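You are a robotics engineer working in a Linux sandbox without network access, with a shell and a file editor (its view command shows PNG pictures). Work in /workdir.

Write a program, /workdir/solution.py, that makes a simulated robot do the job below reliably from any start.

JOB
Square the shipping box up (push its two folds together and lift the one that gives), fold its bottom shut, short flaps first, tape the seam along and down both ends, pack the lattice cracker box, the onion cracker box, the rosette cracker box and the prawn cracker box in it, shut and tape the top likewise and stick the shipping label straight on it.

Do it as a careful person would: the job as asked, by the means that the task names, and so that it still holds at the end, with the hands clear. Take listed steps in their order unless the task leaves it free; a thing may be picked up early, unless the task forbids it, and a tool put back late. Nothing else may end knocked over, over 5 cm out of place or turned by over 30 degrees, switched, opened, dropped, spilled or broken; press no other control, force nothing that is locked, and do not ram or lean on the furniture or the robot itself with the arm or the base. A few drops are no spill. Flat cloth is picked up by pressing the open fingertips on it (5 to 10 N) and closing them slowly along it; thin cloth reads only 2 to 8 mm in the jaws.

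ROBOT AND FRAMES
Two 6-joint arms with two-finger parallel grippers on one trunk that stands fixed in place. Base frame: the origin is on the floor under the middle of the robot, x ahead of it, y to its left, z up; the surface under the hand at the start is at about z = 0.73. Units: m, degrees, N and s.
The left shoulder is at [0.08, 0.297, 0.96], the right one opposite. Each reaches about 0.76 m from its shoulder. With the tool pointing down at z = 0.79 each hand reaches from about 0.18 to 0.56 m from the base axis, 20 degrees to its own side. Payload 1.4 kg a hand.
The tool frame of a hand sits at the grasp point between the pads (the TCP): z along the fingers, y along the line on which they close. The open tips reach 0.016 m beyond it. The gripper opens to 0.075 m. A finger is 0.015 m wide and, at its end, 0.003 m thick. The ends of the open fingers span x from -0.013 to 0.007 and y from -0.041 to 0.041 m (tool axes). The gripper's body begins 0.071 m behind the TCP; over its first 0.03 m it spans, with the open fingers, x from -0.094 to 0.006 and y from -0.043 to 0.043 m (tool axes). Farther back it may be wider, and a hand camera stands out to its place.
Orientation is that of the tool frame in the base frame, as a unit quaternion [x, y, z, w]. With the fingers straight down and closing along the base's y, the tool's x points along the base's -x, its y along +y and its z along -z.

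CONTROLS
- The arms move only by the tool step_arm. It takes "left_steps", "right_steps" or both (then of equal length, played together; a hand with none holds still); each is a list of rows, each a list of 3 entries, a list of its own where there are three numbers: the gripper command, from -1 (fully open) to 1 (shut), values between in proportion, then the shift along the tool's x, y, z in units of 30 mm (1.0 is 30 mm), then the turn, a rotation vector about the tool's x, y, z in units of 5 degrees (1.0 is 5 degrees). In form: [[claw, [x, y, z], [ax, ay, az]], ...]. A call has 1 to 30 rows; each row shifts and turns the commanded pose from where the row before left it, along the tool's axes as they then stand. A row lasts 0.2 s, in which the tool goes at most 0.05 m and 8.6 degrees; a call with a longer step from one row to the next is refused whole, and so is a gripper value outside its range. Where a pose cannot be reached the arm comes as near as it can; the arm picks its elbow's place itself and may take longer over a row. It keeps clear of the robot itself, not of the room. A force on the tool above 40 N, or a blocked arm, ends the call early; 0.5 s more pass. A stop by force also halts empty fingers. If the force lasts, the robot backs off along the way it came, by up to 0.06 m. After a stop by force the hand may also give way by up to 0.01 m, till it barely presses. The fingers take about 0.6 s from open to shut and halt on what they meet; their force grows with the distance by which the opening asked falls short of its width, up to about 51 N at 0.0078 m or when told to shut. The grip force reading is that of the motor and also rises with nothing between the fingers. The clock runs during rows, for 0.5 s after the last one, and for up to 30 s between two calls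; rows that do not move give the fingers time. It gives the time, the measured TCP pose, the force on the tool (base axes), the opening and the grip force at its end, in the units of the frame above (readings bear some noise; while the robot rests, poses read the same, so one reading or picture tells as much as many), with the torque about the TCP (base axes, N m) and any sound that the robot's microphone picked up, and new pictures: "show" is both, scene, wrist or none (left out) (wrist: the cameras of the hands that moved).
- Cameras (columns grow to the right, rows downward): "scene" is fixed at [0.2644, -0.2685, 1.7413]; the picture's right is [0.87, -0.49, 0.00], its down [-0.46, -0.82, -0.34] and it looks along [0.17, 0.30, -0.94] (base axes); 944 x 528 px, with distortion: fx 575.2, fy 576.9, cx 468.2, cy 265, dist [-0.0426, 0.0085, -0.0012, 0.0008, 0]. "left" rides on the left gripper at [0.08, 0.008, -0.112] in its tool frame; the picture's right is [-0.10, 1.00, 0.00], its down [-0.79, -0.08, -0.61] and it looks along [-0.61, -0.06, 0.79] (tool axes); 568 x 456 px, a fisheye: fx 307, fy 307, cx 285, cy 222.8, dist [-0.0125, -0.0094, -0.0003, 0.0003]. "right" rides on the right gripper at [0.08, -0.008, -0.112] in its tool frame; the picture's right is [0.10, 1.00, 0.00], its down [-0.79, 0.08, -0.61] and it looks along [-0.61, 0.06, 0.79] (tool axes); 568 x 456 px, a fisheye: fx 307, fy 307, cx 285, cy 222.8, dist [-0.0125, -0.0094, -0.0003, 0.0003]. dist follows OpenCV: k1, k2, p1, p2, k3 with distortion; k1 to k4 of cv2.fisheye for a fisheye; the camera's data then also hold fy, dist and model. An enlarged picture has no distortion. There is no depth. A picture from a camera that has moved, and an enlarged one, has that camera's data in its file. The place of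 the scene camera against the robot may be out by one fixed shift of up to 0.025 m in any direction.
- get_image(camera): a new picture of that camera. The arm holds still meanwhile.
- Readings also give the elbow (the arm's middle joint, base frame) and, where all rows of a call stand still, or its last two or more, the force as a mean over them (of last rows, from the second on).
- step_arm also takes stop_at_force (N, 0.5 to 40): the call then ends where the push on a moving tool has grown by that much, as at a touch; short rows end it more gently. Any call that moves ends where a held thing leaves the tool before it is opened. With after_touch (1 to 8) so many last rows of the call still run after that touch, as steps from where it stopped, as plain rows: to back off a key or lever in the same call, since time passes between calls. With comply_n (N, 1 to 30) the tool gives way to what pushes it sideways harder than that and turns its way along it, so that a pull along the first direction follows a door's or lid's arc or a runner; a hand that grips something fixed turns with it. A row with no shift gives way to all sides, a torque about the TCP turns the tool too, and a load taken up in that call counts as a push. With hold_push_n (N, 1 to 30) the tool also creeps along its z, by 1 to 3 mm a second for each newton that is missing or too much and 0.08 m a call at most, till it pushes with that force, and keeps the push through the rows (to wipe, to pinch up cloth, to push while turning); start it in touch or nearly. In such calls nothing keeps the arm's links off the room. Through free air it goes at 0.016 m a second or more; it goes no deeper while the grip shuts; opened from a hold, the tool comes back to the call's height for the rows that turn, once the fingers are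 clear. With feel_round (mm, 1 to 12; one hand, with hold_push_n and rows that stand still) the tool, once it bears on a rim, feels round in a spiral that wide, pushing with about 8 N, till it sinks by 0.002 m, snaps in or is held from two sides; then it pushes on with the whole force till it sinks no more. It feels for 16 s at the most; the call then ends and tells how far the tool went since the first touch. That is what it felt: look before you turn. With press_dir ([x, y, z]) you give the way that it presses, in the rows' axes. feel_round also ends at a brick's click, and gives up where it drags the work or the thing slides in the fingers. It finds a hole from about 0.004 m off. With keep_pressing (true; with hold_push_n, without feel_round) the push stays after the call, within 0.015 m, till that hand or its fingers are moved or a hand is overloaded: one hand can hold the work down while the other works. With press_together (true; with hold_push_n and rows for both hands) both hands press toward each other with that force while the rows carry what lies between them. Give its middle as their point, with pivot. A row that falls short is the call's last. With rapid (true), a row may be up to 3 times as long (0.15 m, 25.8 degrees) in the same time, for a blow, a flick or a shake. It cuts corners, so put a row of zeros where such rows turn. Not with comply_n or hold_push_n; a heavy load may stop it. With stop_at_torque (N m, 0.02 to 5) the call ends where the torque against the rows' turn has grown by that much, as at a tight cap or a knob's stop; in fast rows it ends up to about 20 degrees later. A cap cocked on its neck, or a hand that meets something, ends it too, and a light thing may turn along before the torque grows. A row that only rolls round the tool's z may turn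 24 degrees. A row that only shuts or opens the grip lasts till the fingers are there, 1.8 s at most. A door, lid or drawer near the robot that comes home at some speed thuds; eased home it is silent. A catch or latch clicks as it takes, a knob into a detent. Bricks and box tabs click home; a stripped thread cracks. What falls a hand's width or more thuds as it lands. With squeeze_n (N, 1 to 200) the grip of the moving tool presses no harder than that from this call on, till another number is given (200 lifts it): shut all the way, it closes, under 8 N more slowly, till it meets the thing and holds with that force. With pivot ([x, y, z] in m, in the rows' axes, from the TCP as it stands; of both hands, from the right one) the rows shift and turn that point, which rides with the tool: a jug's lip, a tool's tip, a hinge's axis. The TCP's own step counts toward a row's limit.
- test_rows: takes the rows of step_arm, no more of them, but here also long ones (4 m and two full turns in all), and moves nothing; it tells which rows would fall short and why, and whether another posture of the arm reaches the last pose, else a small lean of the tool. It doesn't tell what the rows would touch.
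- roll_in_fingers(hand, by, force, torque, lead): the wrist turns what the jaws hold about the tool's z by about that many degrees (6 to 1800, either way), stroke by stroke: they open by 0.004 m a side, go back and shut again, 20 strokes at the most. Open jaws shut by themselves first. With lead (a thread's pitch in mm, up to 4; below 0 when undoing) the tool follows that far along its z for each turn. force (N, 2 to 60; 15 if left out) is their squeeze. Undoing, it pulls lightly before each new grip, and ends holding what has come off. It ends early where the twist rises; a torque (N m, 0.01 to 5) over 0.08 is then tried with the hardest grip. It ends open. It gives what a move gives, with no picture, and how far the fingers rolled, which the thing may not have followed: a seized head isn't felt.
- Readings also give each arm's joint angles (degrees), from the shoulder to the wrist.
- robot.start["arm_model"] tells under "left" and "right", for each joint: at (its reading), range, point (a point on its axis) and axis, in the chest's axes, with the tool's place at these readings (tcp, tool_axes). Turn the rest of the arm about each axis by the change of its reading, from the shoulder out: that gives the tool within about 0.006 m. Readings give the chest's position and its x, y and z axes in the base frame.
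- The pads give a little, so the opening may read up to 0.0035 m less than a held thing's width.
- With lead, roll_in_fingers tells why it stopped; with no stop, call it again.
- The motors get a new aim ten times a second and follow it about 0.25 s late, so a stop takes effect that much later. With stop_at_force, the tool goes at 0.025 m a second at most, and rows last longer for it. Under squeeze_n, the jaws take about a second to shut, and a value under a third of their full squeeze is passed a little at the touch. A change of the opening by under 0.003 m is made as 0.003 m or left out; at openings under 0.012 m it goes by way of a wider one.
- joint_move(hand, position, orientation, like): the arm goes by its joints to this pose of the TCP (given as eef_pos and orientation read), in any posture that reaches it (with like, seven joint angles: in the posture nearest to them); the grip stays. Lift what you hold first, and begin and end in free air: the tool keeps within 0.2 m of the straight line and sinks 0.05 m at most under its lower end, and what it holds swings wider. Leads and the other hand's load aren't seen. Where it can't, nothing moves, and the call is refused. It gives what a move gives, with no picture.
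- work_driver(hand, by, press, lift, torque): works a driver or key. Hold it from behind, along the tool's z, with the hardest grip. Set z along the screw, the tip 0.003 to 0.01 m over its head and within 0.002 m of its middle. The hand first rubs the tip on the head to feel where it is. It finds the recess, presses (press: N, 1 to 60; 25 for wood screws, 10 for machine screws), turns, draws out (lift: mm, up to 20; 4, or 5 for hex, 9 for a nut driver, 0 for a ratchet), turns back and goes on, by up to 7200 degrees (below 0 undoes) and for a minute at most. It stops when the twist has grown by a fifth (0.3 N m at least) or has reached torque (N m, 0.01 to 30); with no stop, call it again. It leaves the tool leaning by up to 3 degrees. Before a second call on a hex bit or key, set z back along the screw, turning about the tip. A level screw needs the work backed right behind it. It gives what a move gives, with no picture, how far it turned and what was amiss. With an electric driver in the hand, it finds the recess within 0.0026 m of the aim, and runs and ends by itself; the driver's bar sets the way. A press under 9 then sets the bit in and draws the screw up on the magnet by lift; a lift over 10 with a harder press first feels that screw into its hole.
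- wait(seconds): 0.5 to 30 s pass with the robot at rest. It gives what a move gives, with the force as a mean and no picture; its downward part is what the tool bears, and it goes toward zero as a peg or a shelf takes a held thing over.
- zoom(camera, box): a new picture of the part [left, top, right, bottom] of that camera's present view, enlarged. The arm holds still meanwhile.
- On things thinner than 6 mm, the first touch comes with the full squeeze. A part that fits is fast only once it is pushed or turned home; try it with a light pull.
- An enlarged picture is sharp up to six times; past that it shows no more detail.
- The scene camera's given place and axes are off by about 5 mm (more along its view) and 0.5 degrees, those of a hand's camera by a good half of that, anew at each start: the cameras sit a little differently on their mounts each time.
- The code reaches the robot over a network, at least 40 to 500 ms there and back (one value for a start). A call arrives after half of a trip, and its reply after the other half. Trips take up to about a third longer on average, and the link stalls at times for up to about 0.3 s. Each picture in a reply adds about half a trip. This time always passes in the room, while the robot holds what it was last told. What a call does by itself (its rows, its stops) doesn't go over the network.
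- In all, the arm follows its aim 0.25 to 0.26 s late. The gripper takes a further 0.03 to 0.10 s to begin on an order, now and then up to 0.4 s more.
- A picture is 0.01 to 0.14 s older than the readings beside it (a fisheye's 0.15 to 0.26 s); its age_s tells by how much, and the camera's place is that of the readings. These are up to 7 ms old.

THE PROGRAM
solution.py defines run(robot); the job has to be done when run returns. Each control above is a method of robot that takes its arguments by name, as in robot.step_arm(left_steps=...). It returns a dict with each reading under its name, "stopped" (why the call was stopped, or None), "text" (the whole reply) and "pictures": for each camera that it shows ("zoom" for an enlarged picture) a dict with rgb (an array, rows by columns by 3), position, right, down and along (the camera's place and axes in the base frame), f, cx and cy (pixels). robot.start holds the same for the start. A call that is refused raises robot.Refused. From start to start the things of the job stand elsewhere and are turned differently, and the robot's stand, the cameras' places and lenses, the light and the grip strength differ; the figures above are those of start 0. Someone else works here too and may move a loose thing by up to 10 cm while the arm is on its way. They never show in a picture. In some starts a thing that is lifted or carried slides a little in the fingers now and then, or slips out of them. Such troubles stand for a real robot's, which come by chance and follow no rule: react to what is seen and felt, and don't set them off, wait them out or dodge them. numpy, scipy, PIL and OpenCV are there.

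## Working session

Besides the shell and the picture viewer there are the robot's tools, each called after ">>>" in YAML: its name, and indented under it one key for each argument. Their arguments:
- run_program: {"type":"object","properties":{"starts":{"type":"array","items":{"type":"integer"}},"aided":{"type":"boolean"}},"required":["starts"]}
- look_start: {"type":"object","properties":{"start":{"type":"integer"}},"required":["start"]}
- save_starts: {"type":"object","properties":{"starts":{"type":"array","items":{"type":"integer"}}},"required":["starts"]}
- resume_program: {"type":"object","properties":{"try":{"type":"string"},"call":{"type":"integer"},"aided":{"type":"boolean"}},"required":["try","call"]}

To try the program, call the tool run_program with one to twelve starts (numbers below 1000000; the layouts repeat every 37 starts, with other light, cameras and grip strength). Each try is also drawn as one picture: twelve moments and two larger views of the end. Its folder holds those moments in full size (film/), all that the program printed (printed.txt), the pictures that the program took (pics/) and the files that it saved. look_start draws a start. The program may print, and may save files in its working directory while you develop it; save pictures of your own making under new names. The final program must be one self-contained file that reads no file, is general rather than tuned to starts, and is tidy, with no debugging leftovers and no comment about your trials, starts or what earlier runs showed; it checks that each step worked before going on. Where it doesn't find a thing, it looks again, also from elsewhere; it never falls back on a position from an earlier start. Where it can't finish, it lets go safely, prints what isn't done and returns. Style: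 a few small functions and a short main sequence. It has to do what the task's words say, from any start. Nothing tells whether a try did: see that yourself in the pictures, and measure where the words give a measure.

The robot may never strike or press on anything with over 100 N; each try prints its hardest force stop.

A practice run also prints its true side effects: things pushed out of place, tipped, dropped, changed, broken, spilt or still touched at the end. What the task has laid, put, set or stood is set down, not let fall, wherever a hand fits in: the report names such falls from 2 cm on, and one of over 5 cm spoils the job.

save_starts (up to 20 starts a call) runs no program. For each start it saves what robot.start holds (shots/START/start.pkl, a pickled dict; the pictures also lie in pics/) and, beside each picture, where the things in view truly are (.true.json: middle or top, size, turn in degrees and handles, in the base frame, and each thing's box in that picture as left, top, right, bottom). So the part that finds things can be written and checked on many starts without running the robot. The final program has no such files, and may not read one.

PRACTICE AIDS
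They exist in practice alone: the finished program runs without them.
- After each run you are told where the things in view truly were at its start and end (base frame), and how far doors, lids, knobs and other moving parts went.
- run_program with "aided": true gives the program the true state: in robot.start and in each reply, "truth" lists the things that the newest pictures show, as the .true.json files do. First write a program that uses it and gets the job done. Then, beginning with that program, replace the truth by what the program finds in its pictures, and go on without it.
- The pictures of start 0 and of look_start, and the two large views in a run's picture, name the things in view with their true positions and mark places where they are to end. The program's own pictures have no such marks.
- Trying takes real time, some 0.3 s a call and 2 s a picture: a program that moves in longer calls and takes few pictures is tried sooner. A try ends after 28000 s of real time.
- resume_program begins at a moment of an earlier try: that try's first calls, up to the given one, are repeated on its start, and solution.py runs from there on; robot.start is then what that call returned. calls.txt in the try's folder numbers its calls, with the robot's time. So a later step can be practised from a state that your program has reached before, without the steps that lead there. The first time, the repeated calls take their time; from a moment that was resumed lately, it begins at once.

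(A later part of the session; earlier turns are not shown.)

```bash
cd /workdir
cat src/a_geometry.py src/b_arms.py
```

```text
"""Squares up a shipping box, closes and tapes its bottom, packs it, closes and tapes its top and labels it.

Lengths are in metres, angles in degrees, and poses are 4 x 4 matrices in the base frame. In the box's own
frames x runs along the seam, from its left end to its right end, and y points away from the robot.
"""
import copy
import itertools
import re

import cv2
import numpy as np
from scipy.optimize import least_squares
from scipy.spatial.transform import Rotation

X, Y, Z = EYE = np.eye(3)
TABLE = 0.73
OPEN = 0.075
RANDOM = np.random.default_rng(0)


class Trouble(Exception):
    """A step did not have the effect that it should have."""


def check(condition, complaint):
    if not condition:
        raise Trouble(complaint)


def succeeds(action, subject):
    subject.rig.stops = 0
    try:
        action(subject)
    except Exception as trouble:
        print("Trouble in %s: %s" % (action.__name__, trouble))
        return False
    return True


# ---------------------------------------------------------------- geometry

def length(v):
    return np.sqrt(np.einsum("...i,...i", v, v))


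def unit(v):
    return np.asarray(v, float) / length(v)[..., None]


def grid(*axes):
    return np.stack(np.meshgrid(*axes, indexing="ij"), -1).reshape(-1, len(axes)).astype(float)


def spin(axis, angle):
    """Rotation about coordinate axis 0, 1 or 2; angle may be an array."""
    t, i, j = np.radians(angle), (axis + 1) % 3, (axis + 2) % 3
    R = np.zeros(np.shape(t) + (3, 3))
    R[..., axis, axis] = 1
    R[..., i, i] = R[..., j, j] = np.cos(t)
    R[..., j, i], R[..., i, j] = np.sin(t), -np.sin(t)
    return R


def toward(heading):
    return spin(2, heading)[..., 0]


def heading_of(T):
    return np.degrees(np.arctan2(T[..., 1, 0], T[..., 0, 0]))


def wrapped(angle, period=360):
    return (angle + period / 2) % period - period / 2


def pose(p=(0, 0, 0), R=EYE):
    T = np.zeros(np.broadcast_shapes(np.shape(p)[:-1], np.shape(R)[:-2]) + (4, 4))
    T[..., :3, :3], T[..., :3, 3], T[..., 3, 3] = R, p, 1
    return T


def level(spot, z):
    """The level frame at height z over a spot (x, y, heading)."""
    spot = np.asarray(spot, float)
    return pose(spot * [1, 1, 0] + z * Z, spin(2, spot[..., 2]))


def spot_of(T):
    return np.array([T[0, 3], T[1, 3], heading_of(T)])


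def shifted(T, d):
    return pose(T[..., :3, 3] + d, T[..., :3, :3])


def raised(T, dz):
    return shifted(T, dz * Z)


def backed(T, distance):
    return shifted(T, -distance * T[..., :3, 2])


def nudged(T, change):
    return pose(T[..., :3, 3] + change[..., 3:], Rotation.from_rotvec(change[..., :3], degrees=True).as_matrix() @ T[..., :3, :3])


def difference(A, B):
    """The change that nudges B into A."""
    turn = Rotation.from_matrix((A @ inverse(B))[..., :3, :3]).as_rotvec(degrees=True)
    return np.concatenate([turn, (A - B)[..., :3, 3]], -1)


def apart(A, B):
    """The distance between two poses, with six degrees counting as a centimetre."""
    change = difference(A, B)
    return length(change[3:]) + length(change[:3]) / 600


def blend(A, B, share):
    return nudged(A, share * difference(B, A))


def inverse(T):
    return np.linalg.inv(T)


def place(T, P):
    """A point, or rows of points, of the frame or frames T in the base frame."""
    if np.ndim(P) == 1:
        return T[..., :3, :3] @ P + T[..., :3, 3]
    return P @ np.swapaxes(T[..., :3, :3], -1, -2) + T[..., None, :3, 3]


def frame(z, x):
    y = unit(np.cross(z, x))
    return np.array([np.cross(y, unit(z)), y, unit(z)]).T


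def down(heading=0, pitch=0):
    """Fingers down, then swung by pitch toward the heading."""
    return spin(2, heading) @ spin(1, -np.asarray(pitch)) @ np.diag([-1., 1, -1])


def tip_at(p, R, x=-0.003):
    """The tool pose that has the end of the fingers, at x across their width, at p."""
    return pose(np.asarray(p) - R @ [x, 0, 0.016], R)


def goal_in(frames, goal):
    """A goal is a pose, or a pose and the force with which to push there; returns both in the base frame."""
    T, force = goal if isinstance(goal, tuple) else (goal, 0 * Z)
    return frames @ T, frames[..., :3, :3] @ force


def block_gap(centres, radii, block):
    """Distances of spheres from a block, which is a frame and three half sizes."""
    T, half = block
    d = np.abs(T[:3, :3].T @ centres.reshape(-1, 3).T - (T[:3, 3] @ T[:3, :3])[:, None]) - half[:, None]
    return (np.sqrt((np.maximum(d, 0) ** 2).sum(0)) + np.minimum(d.max(0), 0)).reshape(centres.shape[:-1]) - radii


# ---------------------------------------------------------------- the arms

LIMITS = np.array([[-148, -88, 28.8, -88, 2, -118], [148, 118, 175, 88, 178, 118]])
STIFFNESS = np.array([80, 80, 80, 10, 10, 10])
WRIST = np.array([0.044, 0, 0.1665])
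FINGER = [(0.003, 0.012, 0.004), (-0.009, 0.012, 0.004), (0.002, -0.025, 0.005), (-0.045, -0.025, 0.005),
          (0, -0.055, 0.007), (-0.07, -0.052, 0.006)]
PALM = [(x, y, -0.086, 0.016) for y in (-0.028, 0.028) for x in (-0.079, -0.044, -0.009)] + [
    (-0.044, 0, -0.122, 0.036), (-0.044, 0, -0.1665, 0.04), (0.03, 0, -0.122, 0.012), (0.085, 0, -0.118, 0.022)]
GUARD = np.array([(-0.04, 0, -0.069, 0.086), (0, -0.036, 0, 0.033), (0, 0.036, 0, 0.033), (0.085, 0, -0.127, 0.035), (-0.044, 0, -0.1665, 0.052)])
TRUNK = (pose((0, 0, 0.827)), np.array([0.144, 0.43, 0.025]))
STRAIGHT_EDGE, SLANTED_EDGE = 0.007, -0.013


class Arm:
    """One arm. Angles and poses are the true ones: what the motors read plus the offsets found by the camera."""

    def __init__(self, name, side):
        self.name, self.side = name, side
        self.axis = np.array([0.06, 0.3 * side, 0.96])
        self.offset, self.seat, self.lag, self.miss = np.zeros((4, 6))
        self.jaws = self.width = OPEN
        self.q = self.reading = self.aim = self.sent = self.camera = self.grip = self.adrift = None
        self.folded = np.array([5 if side > 0 else -65, -35, 110, 65, 90, 0.])
        self.carry(None)

    def carry(self, spheres, weight=0., centre=(0, 0, 0), tip=(0, 0, 0.016), name=None):
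        """Notes what the hand holds, and the point at which it pushes on things."""
        self.holds = name
        self.held = np.zeros((0, 4)) if spheres is None else np.array(spheres)
        self.weight, self.centre, self.tip = weight, np.array(centre), np.array(tip)

    @property
    def pose(self):
        return self.fk(self.q)

    @property
    def mount(self):
        return self.camera @ nudged(pose(), self.seat)

    def links(self, q):
        """The joints' places, their axes and the tool pose."""
        s, R, p, places, axes = self.side, EYE, self.axis, [], []
        chain = ((2, -s, (0.02, 0, 0)), (1, 1, (0, 0, 0.264)), (1, 1, (-0.06, 0, 0.245)),
                 (1, 1, (0, 0, 0.074)), (0, -s, (0, 0, 0)), (2, -s, WRIST))
        for i, (axis, sign, step) in enumerate(chain):
            R = R @ spin(axis, sign * (q[..., i] - 90 * (i == 4)))
            places.append(p + 0 * R[..., 0])
            axes.append(sign * R[..., axis])
            p = p + R @ step
        return np.stack(places, -2), np.stack(axes, -2), pose(p, R)

    def fk(self, q):
        return self.links(q)[2]

    def ik(self, T, least=0.):
        """Joint angles for a pose. Out of reach, the elbow keeps its least bend or, with none, runs on below its limit."""
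        R, angle = T[..., :3, :3], lambda y, x: np.degrees(np.arctan2(y, x))
        wrist = T[..., :3, 3] - R @ WRIST - self.axis
        swing = angle(wrist[..., 1], wrist[..., 0])
        M = spin(2, -swing) @ R
        pitch = (angle(M[..., 0, 2], M[..., 2, 2]) + 45) % 360 - 45
        yaw = np.degrees(np.arcsin(np.clip(-M[..., 1, 2], -1, 1)))
        M = spin(0, -yaw) @ spin(1, -pitch) @ M
        r = length(wrist[..., :2]) - 0.02 - 0.074 * np.sin(np.radians(pitch))
        z = wrist[..., 2] - 0.074 * np.cos(np.radians(pitch))
        a, b = 0.264, np.hypot(0.06, 0.245)
        cosine = (r * r + z * z - a * a - b * b) / (2 * a * b)
        cosine = np.minimum(cosine, np.cos(np.radians(least))) if least else cosine
        bend = np.arccos(np.clip(cosine, -1, 1))
        shoulder = angle(r, z) - angle(b * np.sin(bend), a + b * np.cos(bend))
        elbow = np.degrees(bend) + angle(0.06, 0.245)
        return np.stack([-self.side * swing, shoulder, elbow - 100 * np.maximum(cosine - 1, 0), pitch - shoulder - elbow,
                         90 - self.side * yaw, -self.side * angle(M[..., 1, 0], M[..., 0, 0])], -1)

    def margin(self, T, force=None):
        """Degrees that are left to the nearest joint limit; less for a nearly straight elbow, or if the arm is too soft for the force."""
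        q = self.ik(T) if force is None else self.pushing(T, force)
        margin = np.minimum((q - self.offset - LIMITS[0]) * [1, 1, 0.6, 1, 1, 1], LIMITS[1] + self.offset - q).min(-1)
        return margin if force is None else np.minimum(margin, 400 * (0.13 - length((self.fk(q) - self.fk(self.ik(T)))[..., :3, 3])))

    def pushing(self, T, force):
        """The aim at which the soft joints bear the load and push with this force at pose T."""
        q = self.ik(T)
        places, axes, _ = self.links(q)
        moment = sum(np.cross(place(T, point)[..., None, :] - places, np.asarray(push)[..., None, :])
                     for push, point in ((force, self.tip), (self.weight * Z, self.centre)))
        return q + np.degrees((axes * moment).sum(-1) / STIFFNESS)

    def aim_for(self, T, force):
        """The pose to ask for; one much farther from the hand would count as a blocked arm."""
        q = self.ik(T)
        give = self.pushing(T, force) + self.lag - q
        return self.fk(q + give * 0.105 / max(length(self.fk(q + give)[:3, 3] - T[:3, 3]), 0.105))

    def nearest(self, T):
        """The nearest pose within the arm's length."""
        check(self.margin(T).min() > -35, "the %s hand cannot reach far enough" % self.name)
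        return self.fk(self.ik(T, 10 + self.offset[2]))

    def as_read(self, T):
        """The nearest pose within the joints' limits, as the motors count it."""
        return self.fk(np.clip(self.ik(self.nearest(T)) - self.offset, LIMITS[0] - [-1, -1, 5, -1, -1, -1], LIMITS[1] - 1))

    def leeway(self, T, places):
        """How far the hand is from where the controller stops it, near the trunk and the upper arm."""
        centres, shoulder = place(T, GUARD[:, :3]), places[..., 1:2, :]
        upper = places[..., 2:3, :] - shoulder
        along = np.clip(((centres - shoulder) * upper).sum(-1, keepdims=True) / 0.264 ** 2, 0, 1)
        return (np.minimum(block_gap(centres, 0, TRUNK), length(centres - shoulder - along * upper) - 0.027) - GUARD[:, 3]).min(-1)

    def spheres(self, T=None, width=None, links=None):
        """Centres and radii of spheres that cover the hand, the arm and what it holds."""
        T, y = self.pose if T is None else T, (self.width if width is None else width) / 2 + 0.002
        hand = np.vstack([[(x, s * y, z, r) for s in (-1, 1) for x, z, r in FINGER], PALM])
        places, axes, _ = links or self.links(self.ik(T))
        shoulder, elbow, knuckle, wrist = (places[..., i, :] for i in (1, 2, 3, 4))
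        arm = [wrist + 0.07 * self.side * axes[..., 4, :], knuckle + 0.04 * self.side * axes[..., 4, :]]
        arm += [shoulder + k * (elbow - shoulder) for k in (0.3, 0.65, 1)]
        arm += [elbow + k * (knuckle - elbow) for k in (0.25, 0.5, 0.75, 1)]
        centres = np.concatenate([place(T, hand[:, :3]), np.stack(arm, -2), place(T, self.held[:, :3])], -2)
        return centres, np.r_[hand[:, 3], [0.034] * 2, [0.045] * 3, [0.04] * 4, self.held[:, 3]]

    def clearance(self, T, blocks, width=None, other=None, floor=TABLE):
        """The least gap between the arm and the floor, the blocks, the trunk and the other arm's spheres."""
        links = self.links(self.ik(T))
        centres, radii = self.spheres(T, width, links)
        gap = np.minimum(centres[..., 2] - radii - floor, np.where(np.arange(len(radii)) > 30, block_gap(centres, radii, TRUNK), 1))
        for block in blocks:
            gap = np.minimum(gap, block_gap(centres, radii, block))
        for centre, radius in zip(*other or ((), ())):
            gap = np.minimum(gap, length(centres - centre) - radius - radii - 0.02)
        return np.minimum(gap.min(-1), self.leeway(T, links[0]) + 0.003)

    def ease(self, frames, goal, blocks, width=0.06, floor=TABLE - 0.04, least=-10):
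        """For a goal in each of the frames, the joints' margin or, if that is less, the clearance in steps of 2 mm."""
        T, force = goal_in(frames, goal)
        shape, score = T.shape[:-2], []
        T, force = T.reshape(-1, 4, 4), np.broadcast_to(force, shape + (3,)).reshape(-1, 3)
        for i in range(0, len(T), 1000):
            part = T[i:i + 1000]
            margin = self.margin(part, force[i:i + 1000] if self.weight or force.any() else None)
            near = margin > least
            margin[near] = np.minimum(margin[near], 500 * self.clearance(part[near], blocks, width, floor=floor))
            score += list(margin)
        return np.reshape(score, shape)

    def easiest(self, within, poses, blocks, width=0.06, floor=TABLE - 0.04, cost=0.):
        """The easiest of several poses in a frame, or the first that is easy enough, and its score."""
        score = self.ease(within, poses, blocks, width, floor)
        best = (np.minimum(score, 10) - cost).argmax()
        return poses[best], score[best]

    def route(self, goal, blocks, other):
        """Poses that lead to the goal by two via points of the joints, clear of the blocks and the other arm."""
        ends = self.nearest(np.array([self.aim, goal]))
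        first, last = self.ik(ends)
        width, share = max(self.width, self.jaws), np.linspace(0, 1, 13)[1:, None]
        room = self.clearance(ends, blocks, width, other) - 0.003

        def cost(vias):
            knots = np.concatenate([np.tile(first, (len(vias), 1, 1)), vias, np.tile(last, (len(vias), 1, 1))], 1)
            T = self.fk((knots[:, :-1, None] * (1 - share) + knots[:, 1:, None] * share).reshape(len(vias), -1, 6))
            P = T[..., :3, 3]
            need = np.minimum(0.035, (room + 0.3 * length(P[:, :, None] - ends[:, :3, 3])).min(-1))
            lack = np.maximum(need - self.clearance(T, blocks, width, other), 0).max(1)
            way = length(np.diff(P, axis=1)).sum(1) + np.abs(np.diff(knots, axis=1)).max(-1).sum(1) / 400
            return 100 * lack + way, lack

        vias, spare = np.array([[first + (last - first) * k / 3 for k in (1, 2)]]), np.array([6, 6, 6, 6, 22, 6])
        costs, lack = cost(vias)
        for count, spread in enumerate((30, 30, 15, 15, 8, 40, 20, 10)):
            if lack[costs.argmin()] < (0.004 if count > 4 else 1e-6 if count == 0 else -1):
                break
            noise = RANDOM.normal(size=(60, 2, 6)) * spread * [0.6, 0.7, 0.7, 1, 1, 1] * (np.arange(60) > 0)[:, None, None]
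            vias = np.clip(vias[[costs.argmin()]] + noise, LIMITS[0] + self.offset + spare, LIMITS[1] + self.offset - spare)
            costs, lack = cost(vias)
        knots = [first, *vias[costs.argmin()], last]
        return [self.fk(q) for a, b in zip(knots, knots[1:]) for q in np.linspace(a, b, max(5, int(np.abs(b - a).max() / 8)))[1:]]


def stepped(ways, speed, turn):
    """Cuts the arms' ways into equal numbers of steps; the first pose of a way is where it begins."""
    steps = {arm: [] for arm in ways}
    for i in range(max(map(len, ways.values())) - 1):
        legs = {arm: (way + way[-1:] * (i + 1))[i:i + 2] for arm, way in ways.items()}
        changes = [difference(*leg) for leg in legs.values()]
        count = int(np.ceil(max(max(length(d[:3]) / turn, length(d[3:]) / speed, 1e-3) for d in changes)))
        for arm, leg in legs.items():
            steps[arm] += [blend(*leg, (k + 1) / count) for k in range(count)]
    return steps


class Rig:
    """Moves the two arms."""

    def __init__(self, robot):
        self.robot, self.heard, self.stops = robot, "", 0
        self.left, self.right = self.arms = Arm("left", 1), Arm("right", -1)
        self.read(robot.start)
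        for arm in self.arms:
            arm.aim = arm.sent = arm.pose
            arm.camera = inverse(arm.pose) @ camera_pose(robot.start["pictures"][arm.name])

    def other(self, arm):
        return self.left if arm is self.right else self.right

    def read(self, reply):
        self.heard += " " + str(reply.get("heard") or "")
        for arm in self.arms:
            arm.reading = pose(reply[arm.name + "_eef_pos"], Rotation.from_quat(reply[arm.name + "_orientation"]).as_matrix())
            arm.q, arm.width = arm.ik(arm.reading) + arm.offset, reply[arm.name + "_grip_width"]

    def play(self, ways, speed=0.03, turn=6, hold=0, **options):
        """Takes the arms' aims through the poses of their ways, together; a stop by force ends that."""
        aims = stepped({arm: [arm.aim] + way for arm, way in ways.items()}, speed, turn)
        ways = {arm: list(arm.as_read(np.array(way + way[-1:] * hold))) for arm, way in aims.items()}
        while any(ways.values()):
            ways = stepped({arm: [arm.sent] + way for arm, way in ways.items()}, 0.049, 8.5)
            for arm in ways:
                arm.aim = aims[arm][-1]
            stopped, done = self.send({arm: way[:30] for arm, way in ways.items()}, options), 30
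            if stopped and "left the tool" not in stopped:
                self.stops += 1
                check(self.stops < 16, "the arms keep running into things")
                break
            if stopped:
                done = 1 + np.argmin(sum(length(np.array(way[:30])[:, :3, 3] - arm.sent[:3, 3]) for arm, way in ways.items()))
            ways = {arm: way[done:] for arm, way in ways.items()}
        for arm in self.arms:
            if arm not in aims and arm.adrift and apart(arm.sent, arm.as_read(arm.aim)) > 0.02:
                self.play({arm: [arm.aim]})

    def send(self, ways, options):
        """One call of step_arm; returns why it was stopped, if it was. A stop sets both arms' commands to where they are."""
        steps = {}
        for arm, way in ways.items():
            D = inverse(np.array([arm.sent] + way[:-1])) @ way
            turns = Rotation.from_matrix(D[:, :3, :3]).as_rotvec(degrees=True)
            steps[arm.name + "_steps"] = [[1 - 2 * arm.jaws / OPEN, list(d / 0.03), list(w / 5)] for d, w in zip(D[:, :3, 3], turns)]
        try:
            reply = self.robot.step_arm(**steps, **options)
        except self.robot.Refused as refusal:
            raise Trouble("a move was refused: %s" % refusal)
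        self.read(reply)
        for arm in self.arms:
            arm.sent = ways.get(arm, [arm.sent])[-1]
            if reply["stopped"] or arm.name + " hand out of reach" in reply["text"]:
                arm.sent, arm.adrift, arm.lag = arm.reading, True, np.zeros(6)
                arm.aim = arm.pose if arm in ways else arm.aim
        return reply["stopped"]

    def go(self, goals, within=pose(), learn=0., slack=0.04, touching=(), **options):
        """Moves through one goal or a list of goals for each arm, and returns the larger miss.

        With learn, that share of the last miss is added to the aim, up to slack, to make up for the joints'
        friction. For an arm that is touching a surface, the miss along its push is left out of that.
        """
        ways, last = {}, {}
        for arm, way in goals.items():
            way = [goal_in(within, goal) for goal in (way if isinstance(way, list) else [way])]
            way = [(arm.nearest(T), force) for T, force in way]
            arm.lag = arm.lag + learn * arm.miss if learn else np.zeros(6)
            T, force = way[-1]
            aim = arm.fk(arm.ik(T) + arm.lag)
            if arm in touching:
                aim = shifted(aim, (place(T, arm.tip) - place(aim, arm.tip)) @ unit(force) * unit(force))
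            share = slack / max(length(aim[:3, 3] - T[:3, 3]), slack)
            arm.lag = np.clip(share * (arm.ik(aim) - arm.ik(T)), -15, 15)
            ways[arm], last[arm] = [arm.aim_for(*goal) for goal in way], way[-1]
        self.play(ways, **options)
        errors = []
        for arm, (T, force) in last.items():
            error = place(T, arm.tip) - place(arm.pose, arm.tip)
            if arm in touching:
                depth = error @ unit(force) * unit(force)
                T, error = shifted(T, -depth), error - depth
            arm.miss = arm.ik(T) - arm.q
            errors.append(length(error))
        return max(errors)

    def settle(self, goals, within=pose(), tries=2, tolerance=0.005, learn=1., speed=0.012, **options):
        """Goes to the goals and corrects the aim until the hands are there."""
        for _ in range(tries):
            error = self.go(goals, within, learn, speed=speed, **options)
            if error < tolerance:
                break
        return error

    def grip(self, arm, width, rows=3, **options):
        arm.jaws = width
        self.play({arm: [arm.aim]}, hold=rows, **options)

    def transit(self, arm, goal, blocks, width=None, speed=0.04):
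        """Goes to a pose in free air by a way that keeps clear of things."""
        arm.jaws = arm.jaws if width is None else width
        for attempt in range(3):
            if attempt == 2 and not arm.holds:
                self.jump(arm, arm.fk(arm.folded))
            elif attempt or arm.adrift:
                self.jump(arm, arm.aim_for(arm.pose, 0 * Z))
            self.go({arm: arm.route(goal, blocks, self.other(arm).spheres())}, speed=speed, turn=speed * 180)
            if apart(arm.reading, arm.as_read(goal)) < 0.06:
                return
        raise Trouble("the %s hand did not get to where it was sent" % arm.name)

    def jump(self, arm, T):
        """Moves an arm by its joints: out of a posture in which it is stuck, or on the spot to have its command known again."""
        sent = arm.as_read(T)
        try:
            self.read(self.robot.joint_move(hand=arm.name, position=list(sent[:3, 3]), like=list(np.insert(arm.ik(sent), 2, 0)),
                                            orientation=list(Rotation.from_matrix(sent[:3, :3]).as_quat())))
            arm.sent, arm.aim, arm.adrift = sent, T, False
        except self.robot.Refused as refusal:
            print("A move was refused:", refusal)
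```

```bash
cd /workdir && cat src/c_vision.py
```

```text
# ---------------------------------------------------------------- seeing
# A model is an array of faces, each (middle, half side, half side), and the colour that each face has.

def ramp(v, zero, one):
    return np.clip((v - zero) / (one - zero), 0, 1)


COLOURS = dict(  # of a = ln(red / green), b = ln(green / blue) and v = ln(brightness), each less the table's
    card=lambda a, b, v: ramp(a + 0.5 * b, 0.1, 0.2) * ramp(b, -0.02, 0.06),
    table=lambda a, b, v: ramp(abs(a), 0.12, 0.08) * ramp(b - a, -0.035, -0.01) * ramp(b, 0.25, 0.15) * ramp(v, -0.9, -0.6),
    beyond=lambda a, b, v: 1 - COLOURS["table"](a, b, v),
    paper=lambda a, b, v: ramp(b - a, -0.04, -0.07) * ramp(abs(a + 0.035), 0.085, 0.05) * ramp(v, -0.8, -0.6),
    label=lambda a, b, v: COLOURS["paper"](a, b, v) * ramp(v, -0.55, -0.35),
    feeder=lambda a, b, v: np.maximum(COLOURS["dark"](a, b, v), COLOURS["paper"](a, b, 0) * ramp(v, -0.35, -0.55)),
    band=lambda a, b, v: ramp(b - a, -0.03, -0.07) * ramp(abs(a - 0.11), 0.24, 0.17) * ramp(abs(b), 0.16, 0.09) * ramp(v, -1, -0.7),
    lattice=lambda a, b, v: ramp(a, 0.28, 0.42) * ramp(b - 0.3 * a, 0, 0.1),
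    onion=lambda a, b, v: ramp(b - a, 0.15, 0.35) * ramp(a, -0.04, -0.14),
    rosette=lambda a, b, v: ramp(a - b, 0.25, 0.45) * ramp(b + 0.25 * a, 0, -0.07),
    prawn=lambda a, b, v: ramp(-a - b, 0.32, 0.52) * ramp(b, -0.1, -0.25),
    red=lambda a, b, v: ramp(a - np.maximum(1.5 * b, -2 * b), 0.2, 0.4),
    roll=lambda a, b, v: ramp(a + b, 0.35, 0.55) * ramp(b - 0.5 * a, 0, 0.1),
    dark=lambda a, b, v: ramp(v, -0.7, -1) * ramp(np.hypot(a, b), 0.3, 0.22))


def camera_pose(picture):
    u, _, v = np.linalg.svd(np.array([picture["right"], picture["down"], picture["along"]]).T)
    return pose(picture["position"], u @ v)


class View:
    """A picture, its camera's pose, how uncertain that is, and which pixels the robot leaves free."""

    def __init__(self, picture, T, spread, tone=0.):
        self.picture, self.T, self.spread = picture, T, np.repeat(spread, 3)
        logs = np.log(cv2.GaussianBlur(picture["rgb"].astype(np.float32), (0, 0), 1.1) + 4)
        self.tones = np.stack([logs[..., 0] - logs[..., 1], logs[..., 1] - logs[..., 2], logs.mean(-1)], -1) - np.float32(tone)
        self.size = np.array(logs.shape[1::-1])
        self.free = np.ones(logs.shape[:2], np.float32)

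    def pixels(self, P):
        """Where points, given in the camera's frame, show in the picture."""
        p = self.picture
        k = p.get("dist", np.zeros(5))
        if p.get("model") == "fisheye":
            r = length(P[:, :2]) + 1e-12
            t = np.minimum(np.arctan2(r, P[:, 2]), 1.5)
            xy = P[:, :2] * (t * np.polyval(np.r_[k[::-1], 1], t * t) / r)[:, None]
        else:
            xy = np.clip(P[:, :2] / np.maximum(P[:, 2:], 1e-3), -1.6, 1.6)
            r = (xy * xy).sum(1, keepdims=True)
            xy = xy * (1 + k[0] * r + k[1] * r * r + 2 * xy @ [[k[3]], [k[2]]]) + r * [k[3], k[2]]
        return xy * [p["f"], p.get("fy", p["f"])] + [p["cx"], p["cy"]]

    def hide(self, points):
        P = place(inverse(self.T), points)
        P = P[P[:, 2] > 0.1 * length(P)]
        if len(P) > 2:
            cv2.fillConvexPoly(self.free, cv2.convexHull(self.pixels(P).astype(np.int32)), 0)

    def without(self, blocks):
        """A copy in which these blocks count as hidden."""
        view = copy.copy(self)
        view.free = self.free.copy()
        for T, half in blocks:
            view.hide(place(T, grid(*[np.linspace(-1, 1, 4)] * 3) * half))
        return view

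    def covered(self, blocks, colour, point):
        """The area, as far off as the point, on which blocks cover this colour, less that on which they cover others."""
        inside = (self.free - self.without(blocks).free) * self.usable([colour])
        return (inside * (2 * self.colour(colour) - 1)).sum() * (length(point - self.T[:3, 3]) / self.picture["f"]) ** 2

    def shades(self, P):
        """The brightness of those of the points that fall on free pixels."""
        uv = self.pixels(place(inverse(self.T), P))
        u, v = uv[((uv > 0) & (uv < self.size)).all(1)].astype(int).T
        return self.tones[v, u, 2][self.free[v, u] > 0.5]

    def hide_arm(self, arm, own):
        """Marks what an arm covers; of the camera's own arm, the gripper and the rim of the lens."""
        centres, radii = arm.spheres()
        parts = [range(18), (18, 19, 22, 23), (20, 21), (24, 25, 26), range(26, 31)] * (not own) + [range(31, len(radii))]
        ball = unit(grid(*[(-1, 1e-3, 1)] * 3))
        for part in map(list, parts):
            self.hide((centres[part, None] + (radii[part, None, None] + 0.012 * (not own)) * ball).reshape(-1, 3))
        if own:
            gap = arm.width / 2
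            hulls = [[(x, side * y, z) for back, z, thick in ((-0.015, 0.018, 0.006), (-0.055, -0.025, 0.014), (-0.094, -0.07, 0.03))
                      for x in (0.009, back) for y in (gap - 0.003, gap + thick)] for side in (1, -1)]
            for P in map(np.array, hulls + [grid((0.008, -0.094), (-0.05, 0.05), (-0.069, -0.11))]):
                self.hide(place(self.T @ inverse(arm.mount), ((2 * P[:, None] + P) / 3).reshape(-1, 3)))
            v, u = np.indices(self.free.shape)
            self.free *= np.hypot(u - self.picture["cx"], v - self.picture["cy"]) < 295

    def colour(self, name):
        return COLOURS[name](*np.moveaxis(self.tones, -1, 0)).astype(np.float32)

    def usable(self, colours):
        """Dark pixels count as hidden by the robot unless something dark is sought."""
        return self.free if "feeder" in colours else self.free * (1 - self.colour("dark"))

    def layers(self, colours):
        return [self.colour(name) for name in colours] + [self.tones[..., 2].copy(), self.usable(colours)]


def moved(T, faces):
    out = faces @ T[:3, :3].T
    out[:, 0] += T[:3, 3]
    return out


def first_hit(faces, rays):
    """For each ray from the origin, the face that it meets first, or -1."""
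    k = np.linalg.inv(faces.transpose(0, 2, 1) + 1e-9 * EYE) @ rays.T
    inside = (np.abs(k[:, 1:]) < k[:, :1]).all(1)
    return np.where(inside.any(0), np.where(inside, k[:, 0], 0).argmax(0), -1)


def border(faces, step):
    """Points round each face: its number, the weights of its three rows, and the row that runs along there."""
    rows = []
    for (k, face), i, side in itertools.product(enumerate(faces), (1, 2), (-1, 1)):
        n = int(np.clip(2 * length(face[i]) / step, 2, 24))
        along = np.c_[(np.arange(n) + 0.5) / n * 2 - 1, np.full(n, side)]
        rows.append(np.c_[np.full(n, k), np.ones(n), np.roll(along, i - 1, 1), np.full(n, i)])
    rows = np.vstack(rows)
    return rows[:, 0].astype(int), rows[:, 1:4], rows[:, 4].astype(int)


class Edges:
    """The borders of a model that one view shows, and how their pixels move with the model's parameters."""

    def __init__(self, view, shapes, step, colour, spacing):
        faces = shapes[0]
        k, weights, row = border(faces, spacing)
        P, along = np.einsum("ni,nij->nj", weights, faces[k]), unit(faces[k, row])
        inward = unit(np.cross(P, along))
        inward *= 0.0015 * np.sign(((faces[k, 0] - P) * inward).sum(1, keepdims=True))
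        uv = view.pixels(P)
        seen = (first_hit(faces, P + inward) == k) & (P[:, 2] > 0.02) & ((uv > 2) & (uv < view.size - 3)).all(1)
        k, weights, P, along, inward, uv = (v[seen] for v in (k, weights, P, along, inward, uv))
        behind = first_hit(faces, P - inward)
        self.view, self.uv, self.face, self.colour = view, uv, k, colour[k]
        self.outline = (behind < 0) | (colour[behind] != colour[k])
        normal = unit((view.pixels(P + 1e-3 * along) - uv)[:, ::-1] * [1, -1] + 1e-12)
        across = ((view.pixels(P + inward) - uv) * normal).sum(1)
        self.normal, self.scale = normal * np.sign(across)[:, None], np.abs(across) / 0.0015 + 1
        self.motion = np.stack([(view.pixels(np.einsum("ni,nij->nj", weights, s[k])) - uv) / step for s in shapes[1:]], -1)
        self.slope = np.einsum("ni,nip->np", self.normal, self.motion)

    def strength(self, uv, layers, gap):
        """How much the pixels uv look like these borders."""
        def sample(p):
            p = np.clip(p, 0, self.view.size - 1).astype(np.float32)
            values = np.array([cv2.remap(layer, p, None, cv2.INTER_LINEAR) for layer in layers])
            return np.take_along_axis(values, self.colour[None, None], 0)[0], values[-2], values[-1]

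        (inside, light, free), (outside, shade, free_too) = sample(uv + gap * self.normal), sample(uv - gap * self.normal)
        crease = 0.4 * inside * np.minimum(np.abs(light - shade) / 0.15, 1)
        return np.minimum(free, free_too) * np.where(self.outline, inside - outside, crease)


class Fit:
    """Fits shape(x), an array of faces, to views, starting at most reach off.

    Leaves x, the nudges of the cameras, the covariance of both, how many points of the outline were found,
    and their share of those that should have been.
    """

    def __init__(self, shape, colours, guess, spread, views, reach=0.02, spacing=0.012):
        self.shape, self.views, self.spacing, self.n = shape, views, spacing, len(guess)
        names = sorted(set(colours))
        self.colour = np.array([names.index(name) for name in colours])
        self.guess = np.r_[guess, np.zeros(6 * len(views))]
        self.spread = np.concatenate([spread] + [view.spread for view in views])
        self.state, self.information = np.zeros(len(self.guess)), np.eye(len(self.guess))
        self.layers = {view: view.layers(names) for view in views}
        while reach > 0.002:
            self.scatter(reach)
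            reach *= 0.55
        for window in (0.005, 0.004, 0.003, 0.002):
            self.polish(window)
        values = self.guess + self.state * self.spread
        self.x, self.nudges = values[:self.n], values[self.n:].reshape(-1, 6)
        self.covariance = np.linalg.inv(self.information) * np.outer(self.spread, self.spread)

    def edges(self):
        values = self.guess + self.spread * (self.state + 1e-3 * np.eye(len(self.state) + 1, len(self.state), -1))
        shapes = [self.shape(v[:self.n]) for v in values[:self.n + 1]]
        found = []
        for i, view in enumerate(self.views):
            own = self.n + 6 * i + np.arange(6)
            eyes = [inverse(nudged(view.T, values[j, own])) for j in np.r_[0, own + 1]]
            edge = Edges(view, [moved(eyes[0], s) for s in shapes] + [moved(eye, shapes[0]) for eye in eyes[1:]],
                         1e-3, self.colour, self.spacing)
            columns = np.eye(len(self.state))[np.r_[np.arange(self.n), own]]
            edge.motion, edge.slope = edge.motion @ columns, edge.slope @ columns
            found += [edge] * (len(edge.uv) > 3)
        return found

    def scatter(self, reach):
        """Tries random changes of about this size on blurred pictures and keeps the best."""
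        edges = self.edges()
        if not edges:
            return
        slope = np.vstack([e.slope / e.scale[:, None] for e in edges])
        stiffness, modes = np.linalg.eigh(slope.T @ slope / len(slope) * 4 / reach ** 2)
        modes = modes / np.sqrt(1 + np.abs(stiffness)) * (stiffness > 0.05)
        gaps = [max(1.2, 0.3 * reach * np.median(e.scale)) for e in edges]
        blurred = [[cv2.GaussianBlur(m, (0, 0), 0.7 * gap) for m in self.layers[e.view]] for e, gap in zip(edges, gaps)]
        best = np.zeros(len(self.state))
        for size in (1, 0.6, 0.35):
            tries = best + size * RANDOM.normal(size=(300, len(best))) @ modes.T * (np.arange(300) > 0)[:, None]
            score = sum(e.strength(e.uv + np.moveaxis(e.motion @ tries.T, -1, 0), layers, gap).sum(1)
                        for e, layers, gap in zip(edges, blurred, gaps))
            best = tries[np.argsort(0.004 * len(slope) * ((self.state + tries) ** 2).sum(1) - score)[:8]].mean(0)
        self.state += best

    def polish(self, window):
        """Pulls each border point to the strongest edge beside it, by weighted least squares."""
        self.information, pull = np.eye(len(self.state)), -self.state
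        self.hits, self.sought = np.zeros((2, len(self.colour)))
        for e in self.edges():
            offsets = np.linspace(-1, 1, 25)[:, None] * np.maximum(window * e.scale, 2)
            strength = e.strength(e.uv + offsets[..., None] * e.normal, self.layers[e.view], 1.5)
            peak = np.maximum(strength - 0.7 * strength.max(0), 0) + 1e-9
            offset, noise = (peak * offsets).sum(0) / peak.sum(0), 0.7 + 0.001 * e.scale
            weight = np.maximum(strength.max(0), 0) / (1 + (offset / noise / 1.5) ** 2) / noise ** 2 / 3
            self.information += e.slope.T @ (weight[:, None] * e.slope)
            pull = pull + e.slope.T @ (weight * offset)
            u, v = np.clip(e.uv + np.array([[[-3]], [[3]]]) * e.normal, 0, e.view.size - 1).astype(int).T
            counts = e.outline & (self.layers[e.view][-1][v, u].min(1) > 0.5)
            np.add.at(self.sought, e.face, counts)
            np.add.at(self.hits, e.face, counts & (strength.max(0) > 0.3))
        self.state += np.linalg.solve(self.information, pull)
        self.share = self.hits.sum() / (self.sought.sum() + 5)


def search(views, model, z, spots, penalty=0.4, samples=150):
    """Yields spots at which the model's colours, seen from above, match the views, the best first."""
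    faces, colours = model
    area, eye, cell, corner = length(np.cross(faces[:, 1], faces[:, 2])), np.array([-0.1, 0.01, 2]), 0.004, np.array([-0.3, -1.2])
    k = RANDOM.choice(len(faces), 3000, p=area / area.sum())
    P = np.einsum("ni,nij->nj", np.c_[np.ones(len(k)), RANDOM.uniform(-1, 1, (len(k), 2))], faces[k])
    top = np.flatnonzero(first_hit(moved(pose(-eye), faces), P - eye) == k)[:samples]
    groups, maps = [(colours[face], round(height / 0.03)) for face, height in zip(k[top], P[top, 2])], []
    cells = grid(np.arange(1.5, 400, 4), np.arange(1.5, 500, 4), [0]) * cell + [*corner, z]
    for group in sorted(set(groups)):
        Q, match = P[top][[g == group for g in groups]], 0
        for view in views:
            uv = view.pixels(place(inverse(view.T), cells + Q[:, 2].mean() * Z)).astype(np.float32).reshape(100, 125, 2)
            evidence = ((1 + penalty) * view.colour(group[0]) - penalty) * view.usable(colours)
            match = match + cv2.remap(evidence, cv2.resize(uv, (500, 400)), None, cv2.INTER_LINEAR)
        maps.append((Q[:, :2], cv2.GaussianBlur(np.clip(match, -penalty, 1), (0, 0), 1.0)))

    def score(spots):
        total = 0
        for Q, match in maps:
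            ij = np.round((spin(2, spots[:, 2])[:, :2, :2] @ Q.T + (spots[:, :2] - corner)[..., None]) / cell).astype(int)
            total = total + match[np.clip(ij[:, 0], 0, 399), np.clip(ij[:, 1], 0, 499)].sum(1)
        return total

    scores = np.concatenate([score(part) for part in np.array_split(spots, 20)])
    while scores.max() > -samples:
        spot = spots[scores.argmax()]
        scores[(length(spots[:, :2] - spot[:2]) < 0.05) & (abs(wrapped(spots[:, 2] - spot[2])) < 40)] = -samples
        near = spot + grid(*[np.linspace(-1, 1, 7)] * 3) * [0.015, 0.015, 12]
        yield near[score(near).argmax()]


# ---------------------------------------------------------------- the things' shapes

def brick(half, centre=(0, 0, 0)):
    H = np.diag(half)
    return np.array([[s * H[i] + centre, H[i - 1], H[i - 2]] for i in range(3) for s in (1, -1)])


def sheet(x, y, half_x, half_y, z=0.):
    return np.array([[(x, y, z), half_x * X, half_y * Y]])


def disc(centre, radius):
    return np.array([[centre + 1e-8 * a * Z, radius * toward(a), 0.176 * radius * toward(a + 90)] for a in range(0, 180, 20)])


def model(*parts):
    return np.vstack([faces for faces, _ in parts]), [colour for faces, colour in parts for _ in faces]


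def carton(shear=90, upper=(0, 0, 0, 0), lower=(0, 0, 0, 0)):
    """The box's faces: for the left, right, near and far wall in turn, the wall, its upper and its lower flap."""
    across, faces = toward(shear), []
    walls = ((-0.111 * X, -across, 0.081, 0.047), (0.111 * X, across, 0.081, 0.047),
             (-0.081 * across, X, 0.111, 0.051), (0.081 * across, -X, 0.111, 0.051))
    for (middle, run, half, hinge), *angles in zip(walls, upper, lower):
        faces.append([middle, half * run, hinge * Z])
        for end, (along, inward, _) in zip((Z, -Z), toward(angles)):
            out = 0.04 * (along * end + inward * np.cross(Z, run))
            faces.append([middle + hinge * end + out, (half - 0.003) * run, out])
    return np.array(faces)


def cracker_model(colour):
    return model((np.delete(brick((0.0425, 0.027, 0.019)), 4, 0), colour), (sheet(0, -0.0065, 0.0425, 0.0205, 0.019), colour),
                 (sheet(0, 0.0205, 0.0425, 0.0065, 0.019), "band"))


def rim(x, y):
    return np.vstack([sheet(s * x, 0, 0.03, y) for s in (1, -1)] + [sheet(0, s * y, x, 0.03) for s in (1, -1)])


CRACKERS = ("lattice", "onion", "rosette", "prawn")
HUB, ROLLER = np.array([0.1245, 0.026, 0]), np.array([0.229, -0.034, 0])
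DRUM = np.array([[HUB + 0.051 * toward(a), 0.0137 * toward(a + 90), 0.025 * Z] for a in range(0, 360, 30)])
TAPE = np.array([[(0.194, 0.006, 0), (0.025, -0.045, 0), 0.024 * Z]])
LEAF = 0.149 * spin(1, 27)[:, 2]
LYING, HALF_TURN = pose(R=spin(0, 90)), pose(R=spin(2, 180))
GUN_OUTLINE = np.vstack([grid((-0.06, 0, 0.06), [0], [0]), HUB + 0.055 * toward(np.arange(0, 360, 45)), ROLLER + [0.015, 0, 0]])
CRACKER_OUTLINE = grid((-0.043, 0, 0.043), (-0.027, 0.027), [0])
TABLE_TOP = np.array([0.362, 0.603, 1])
TABLE_RIM = model((rim(0.33, 0.57), "table"), (rim(0.39, 0.63), "beyond"))
THINGS = dict(  # model, height of its frame, and the middle and half sizes of the room that it takes
    table=(model((sheet(0, 0, 0.362, 0.603), "table")), TABLE, (0, 0, -0.02), (0.36, 0.6, 0.02)),
    leaflet=(model(([[LEAF, 0.21 * Y, LEAF]], "paper")), TABLE, (0.1, 0, 0.13), (0.105, 0.215, 0.14)),
    flat=(model((moved(LYING, carton(2)), "card")), 0.7365, (0, 0, 0), (0.192, 0.13, 0.006)),
    label=(model((sheet(0, 0, 0.057, 0.038), "label"), (brick((0.055, 0.06, 0.037), (0.03, 0, -0.038)), "feeder")),
           0.805, (0.015, 0, -0.037), (0.073, 0.061, 0.038)),
    gun=(model((brick((0.064, 0.01, 0.0135), 0.002 * Z), "red"), (TAPE, "roll"), (disc(HUB + 0.026 * Z, 0.035), "red"),
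               (disc(HUB + 0.025 * Z, 0.051), "roll"), (DRUM, "roll")), 0.759, (0.09, 0.012, 0), (0.156, 0.066, 0.03)),
    **{name: (cracker_model(name), 0.749, (0, 0, 0), (0.0425, 0.027, 0.019)) for name in CRACKERS})
FALLEN = {name: [(model((brick(half), name)), TABLE + half[2], (0, 0, 0), half)
                 for half in ((0.0425, 0.027, 0.019), (0.0425, 0.019, 0.027), (0.019, 0.027, 0.0425))] for name in CRACKERS}
```

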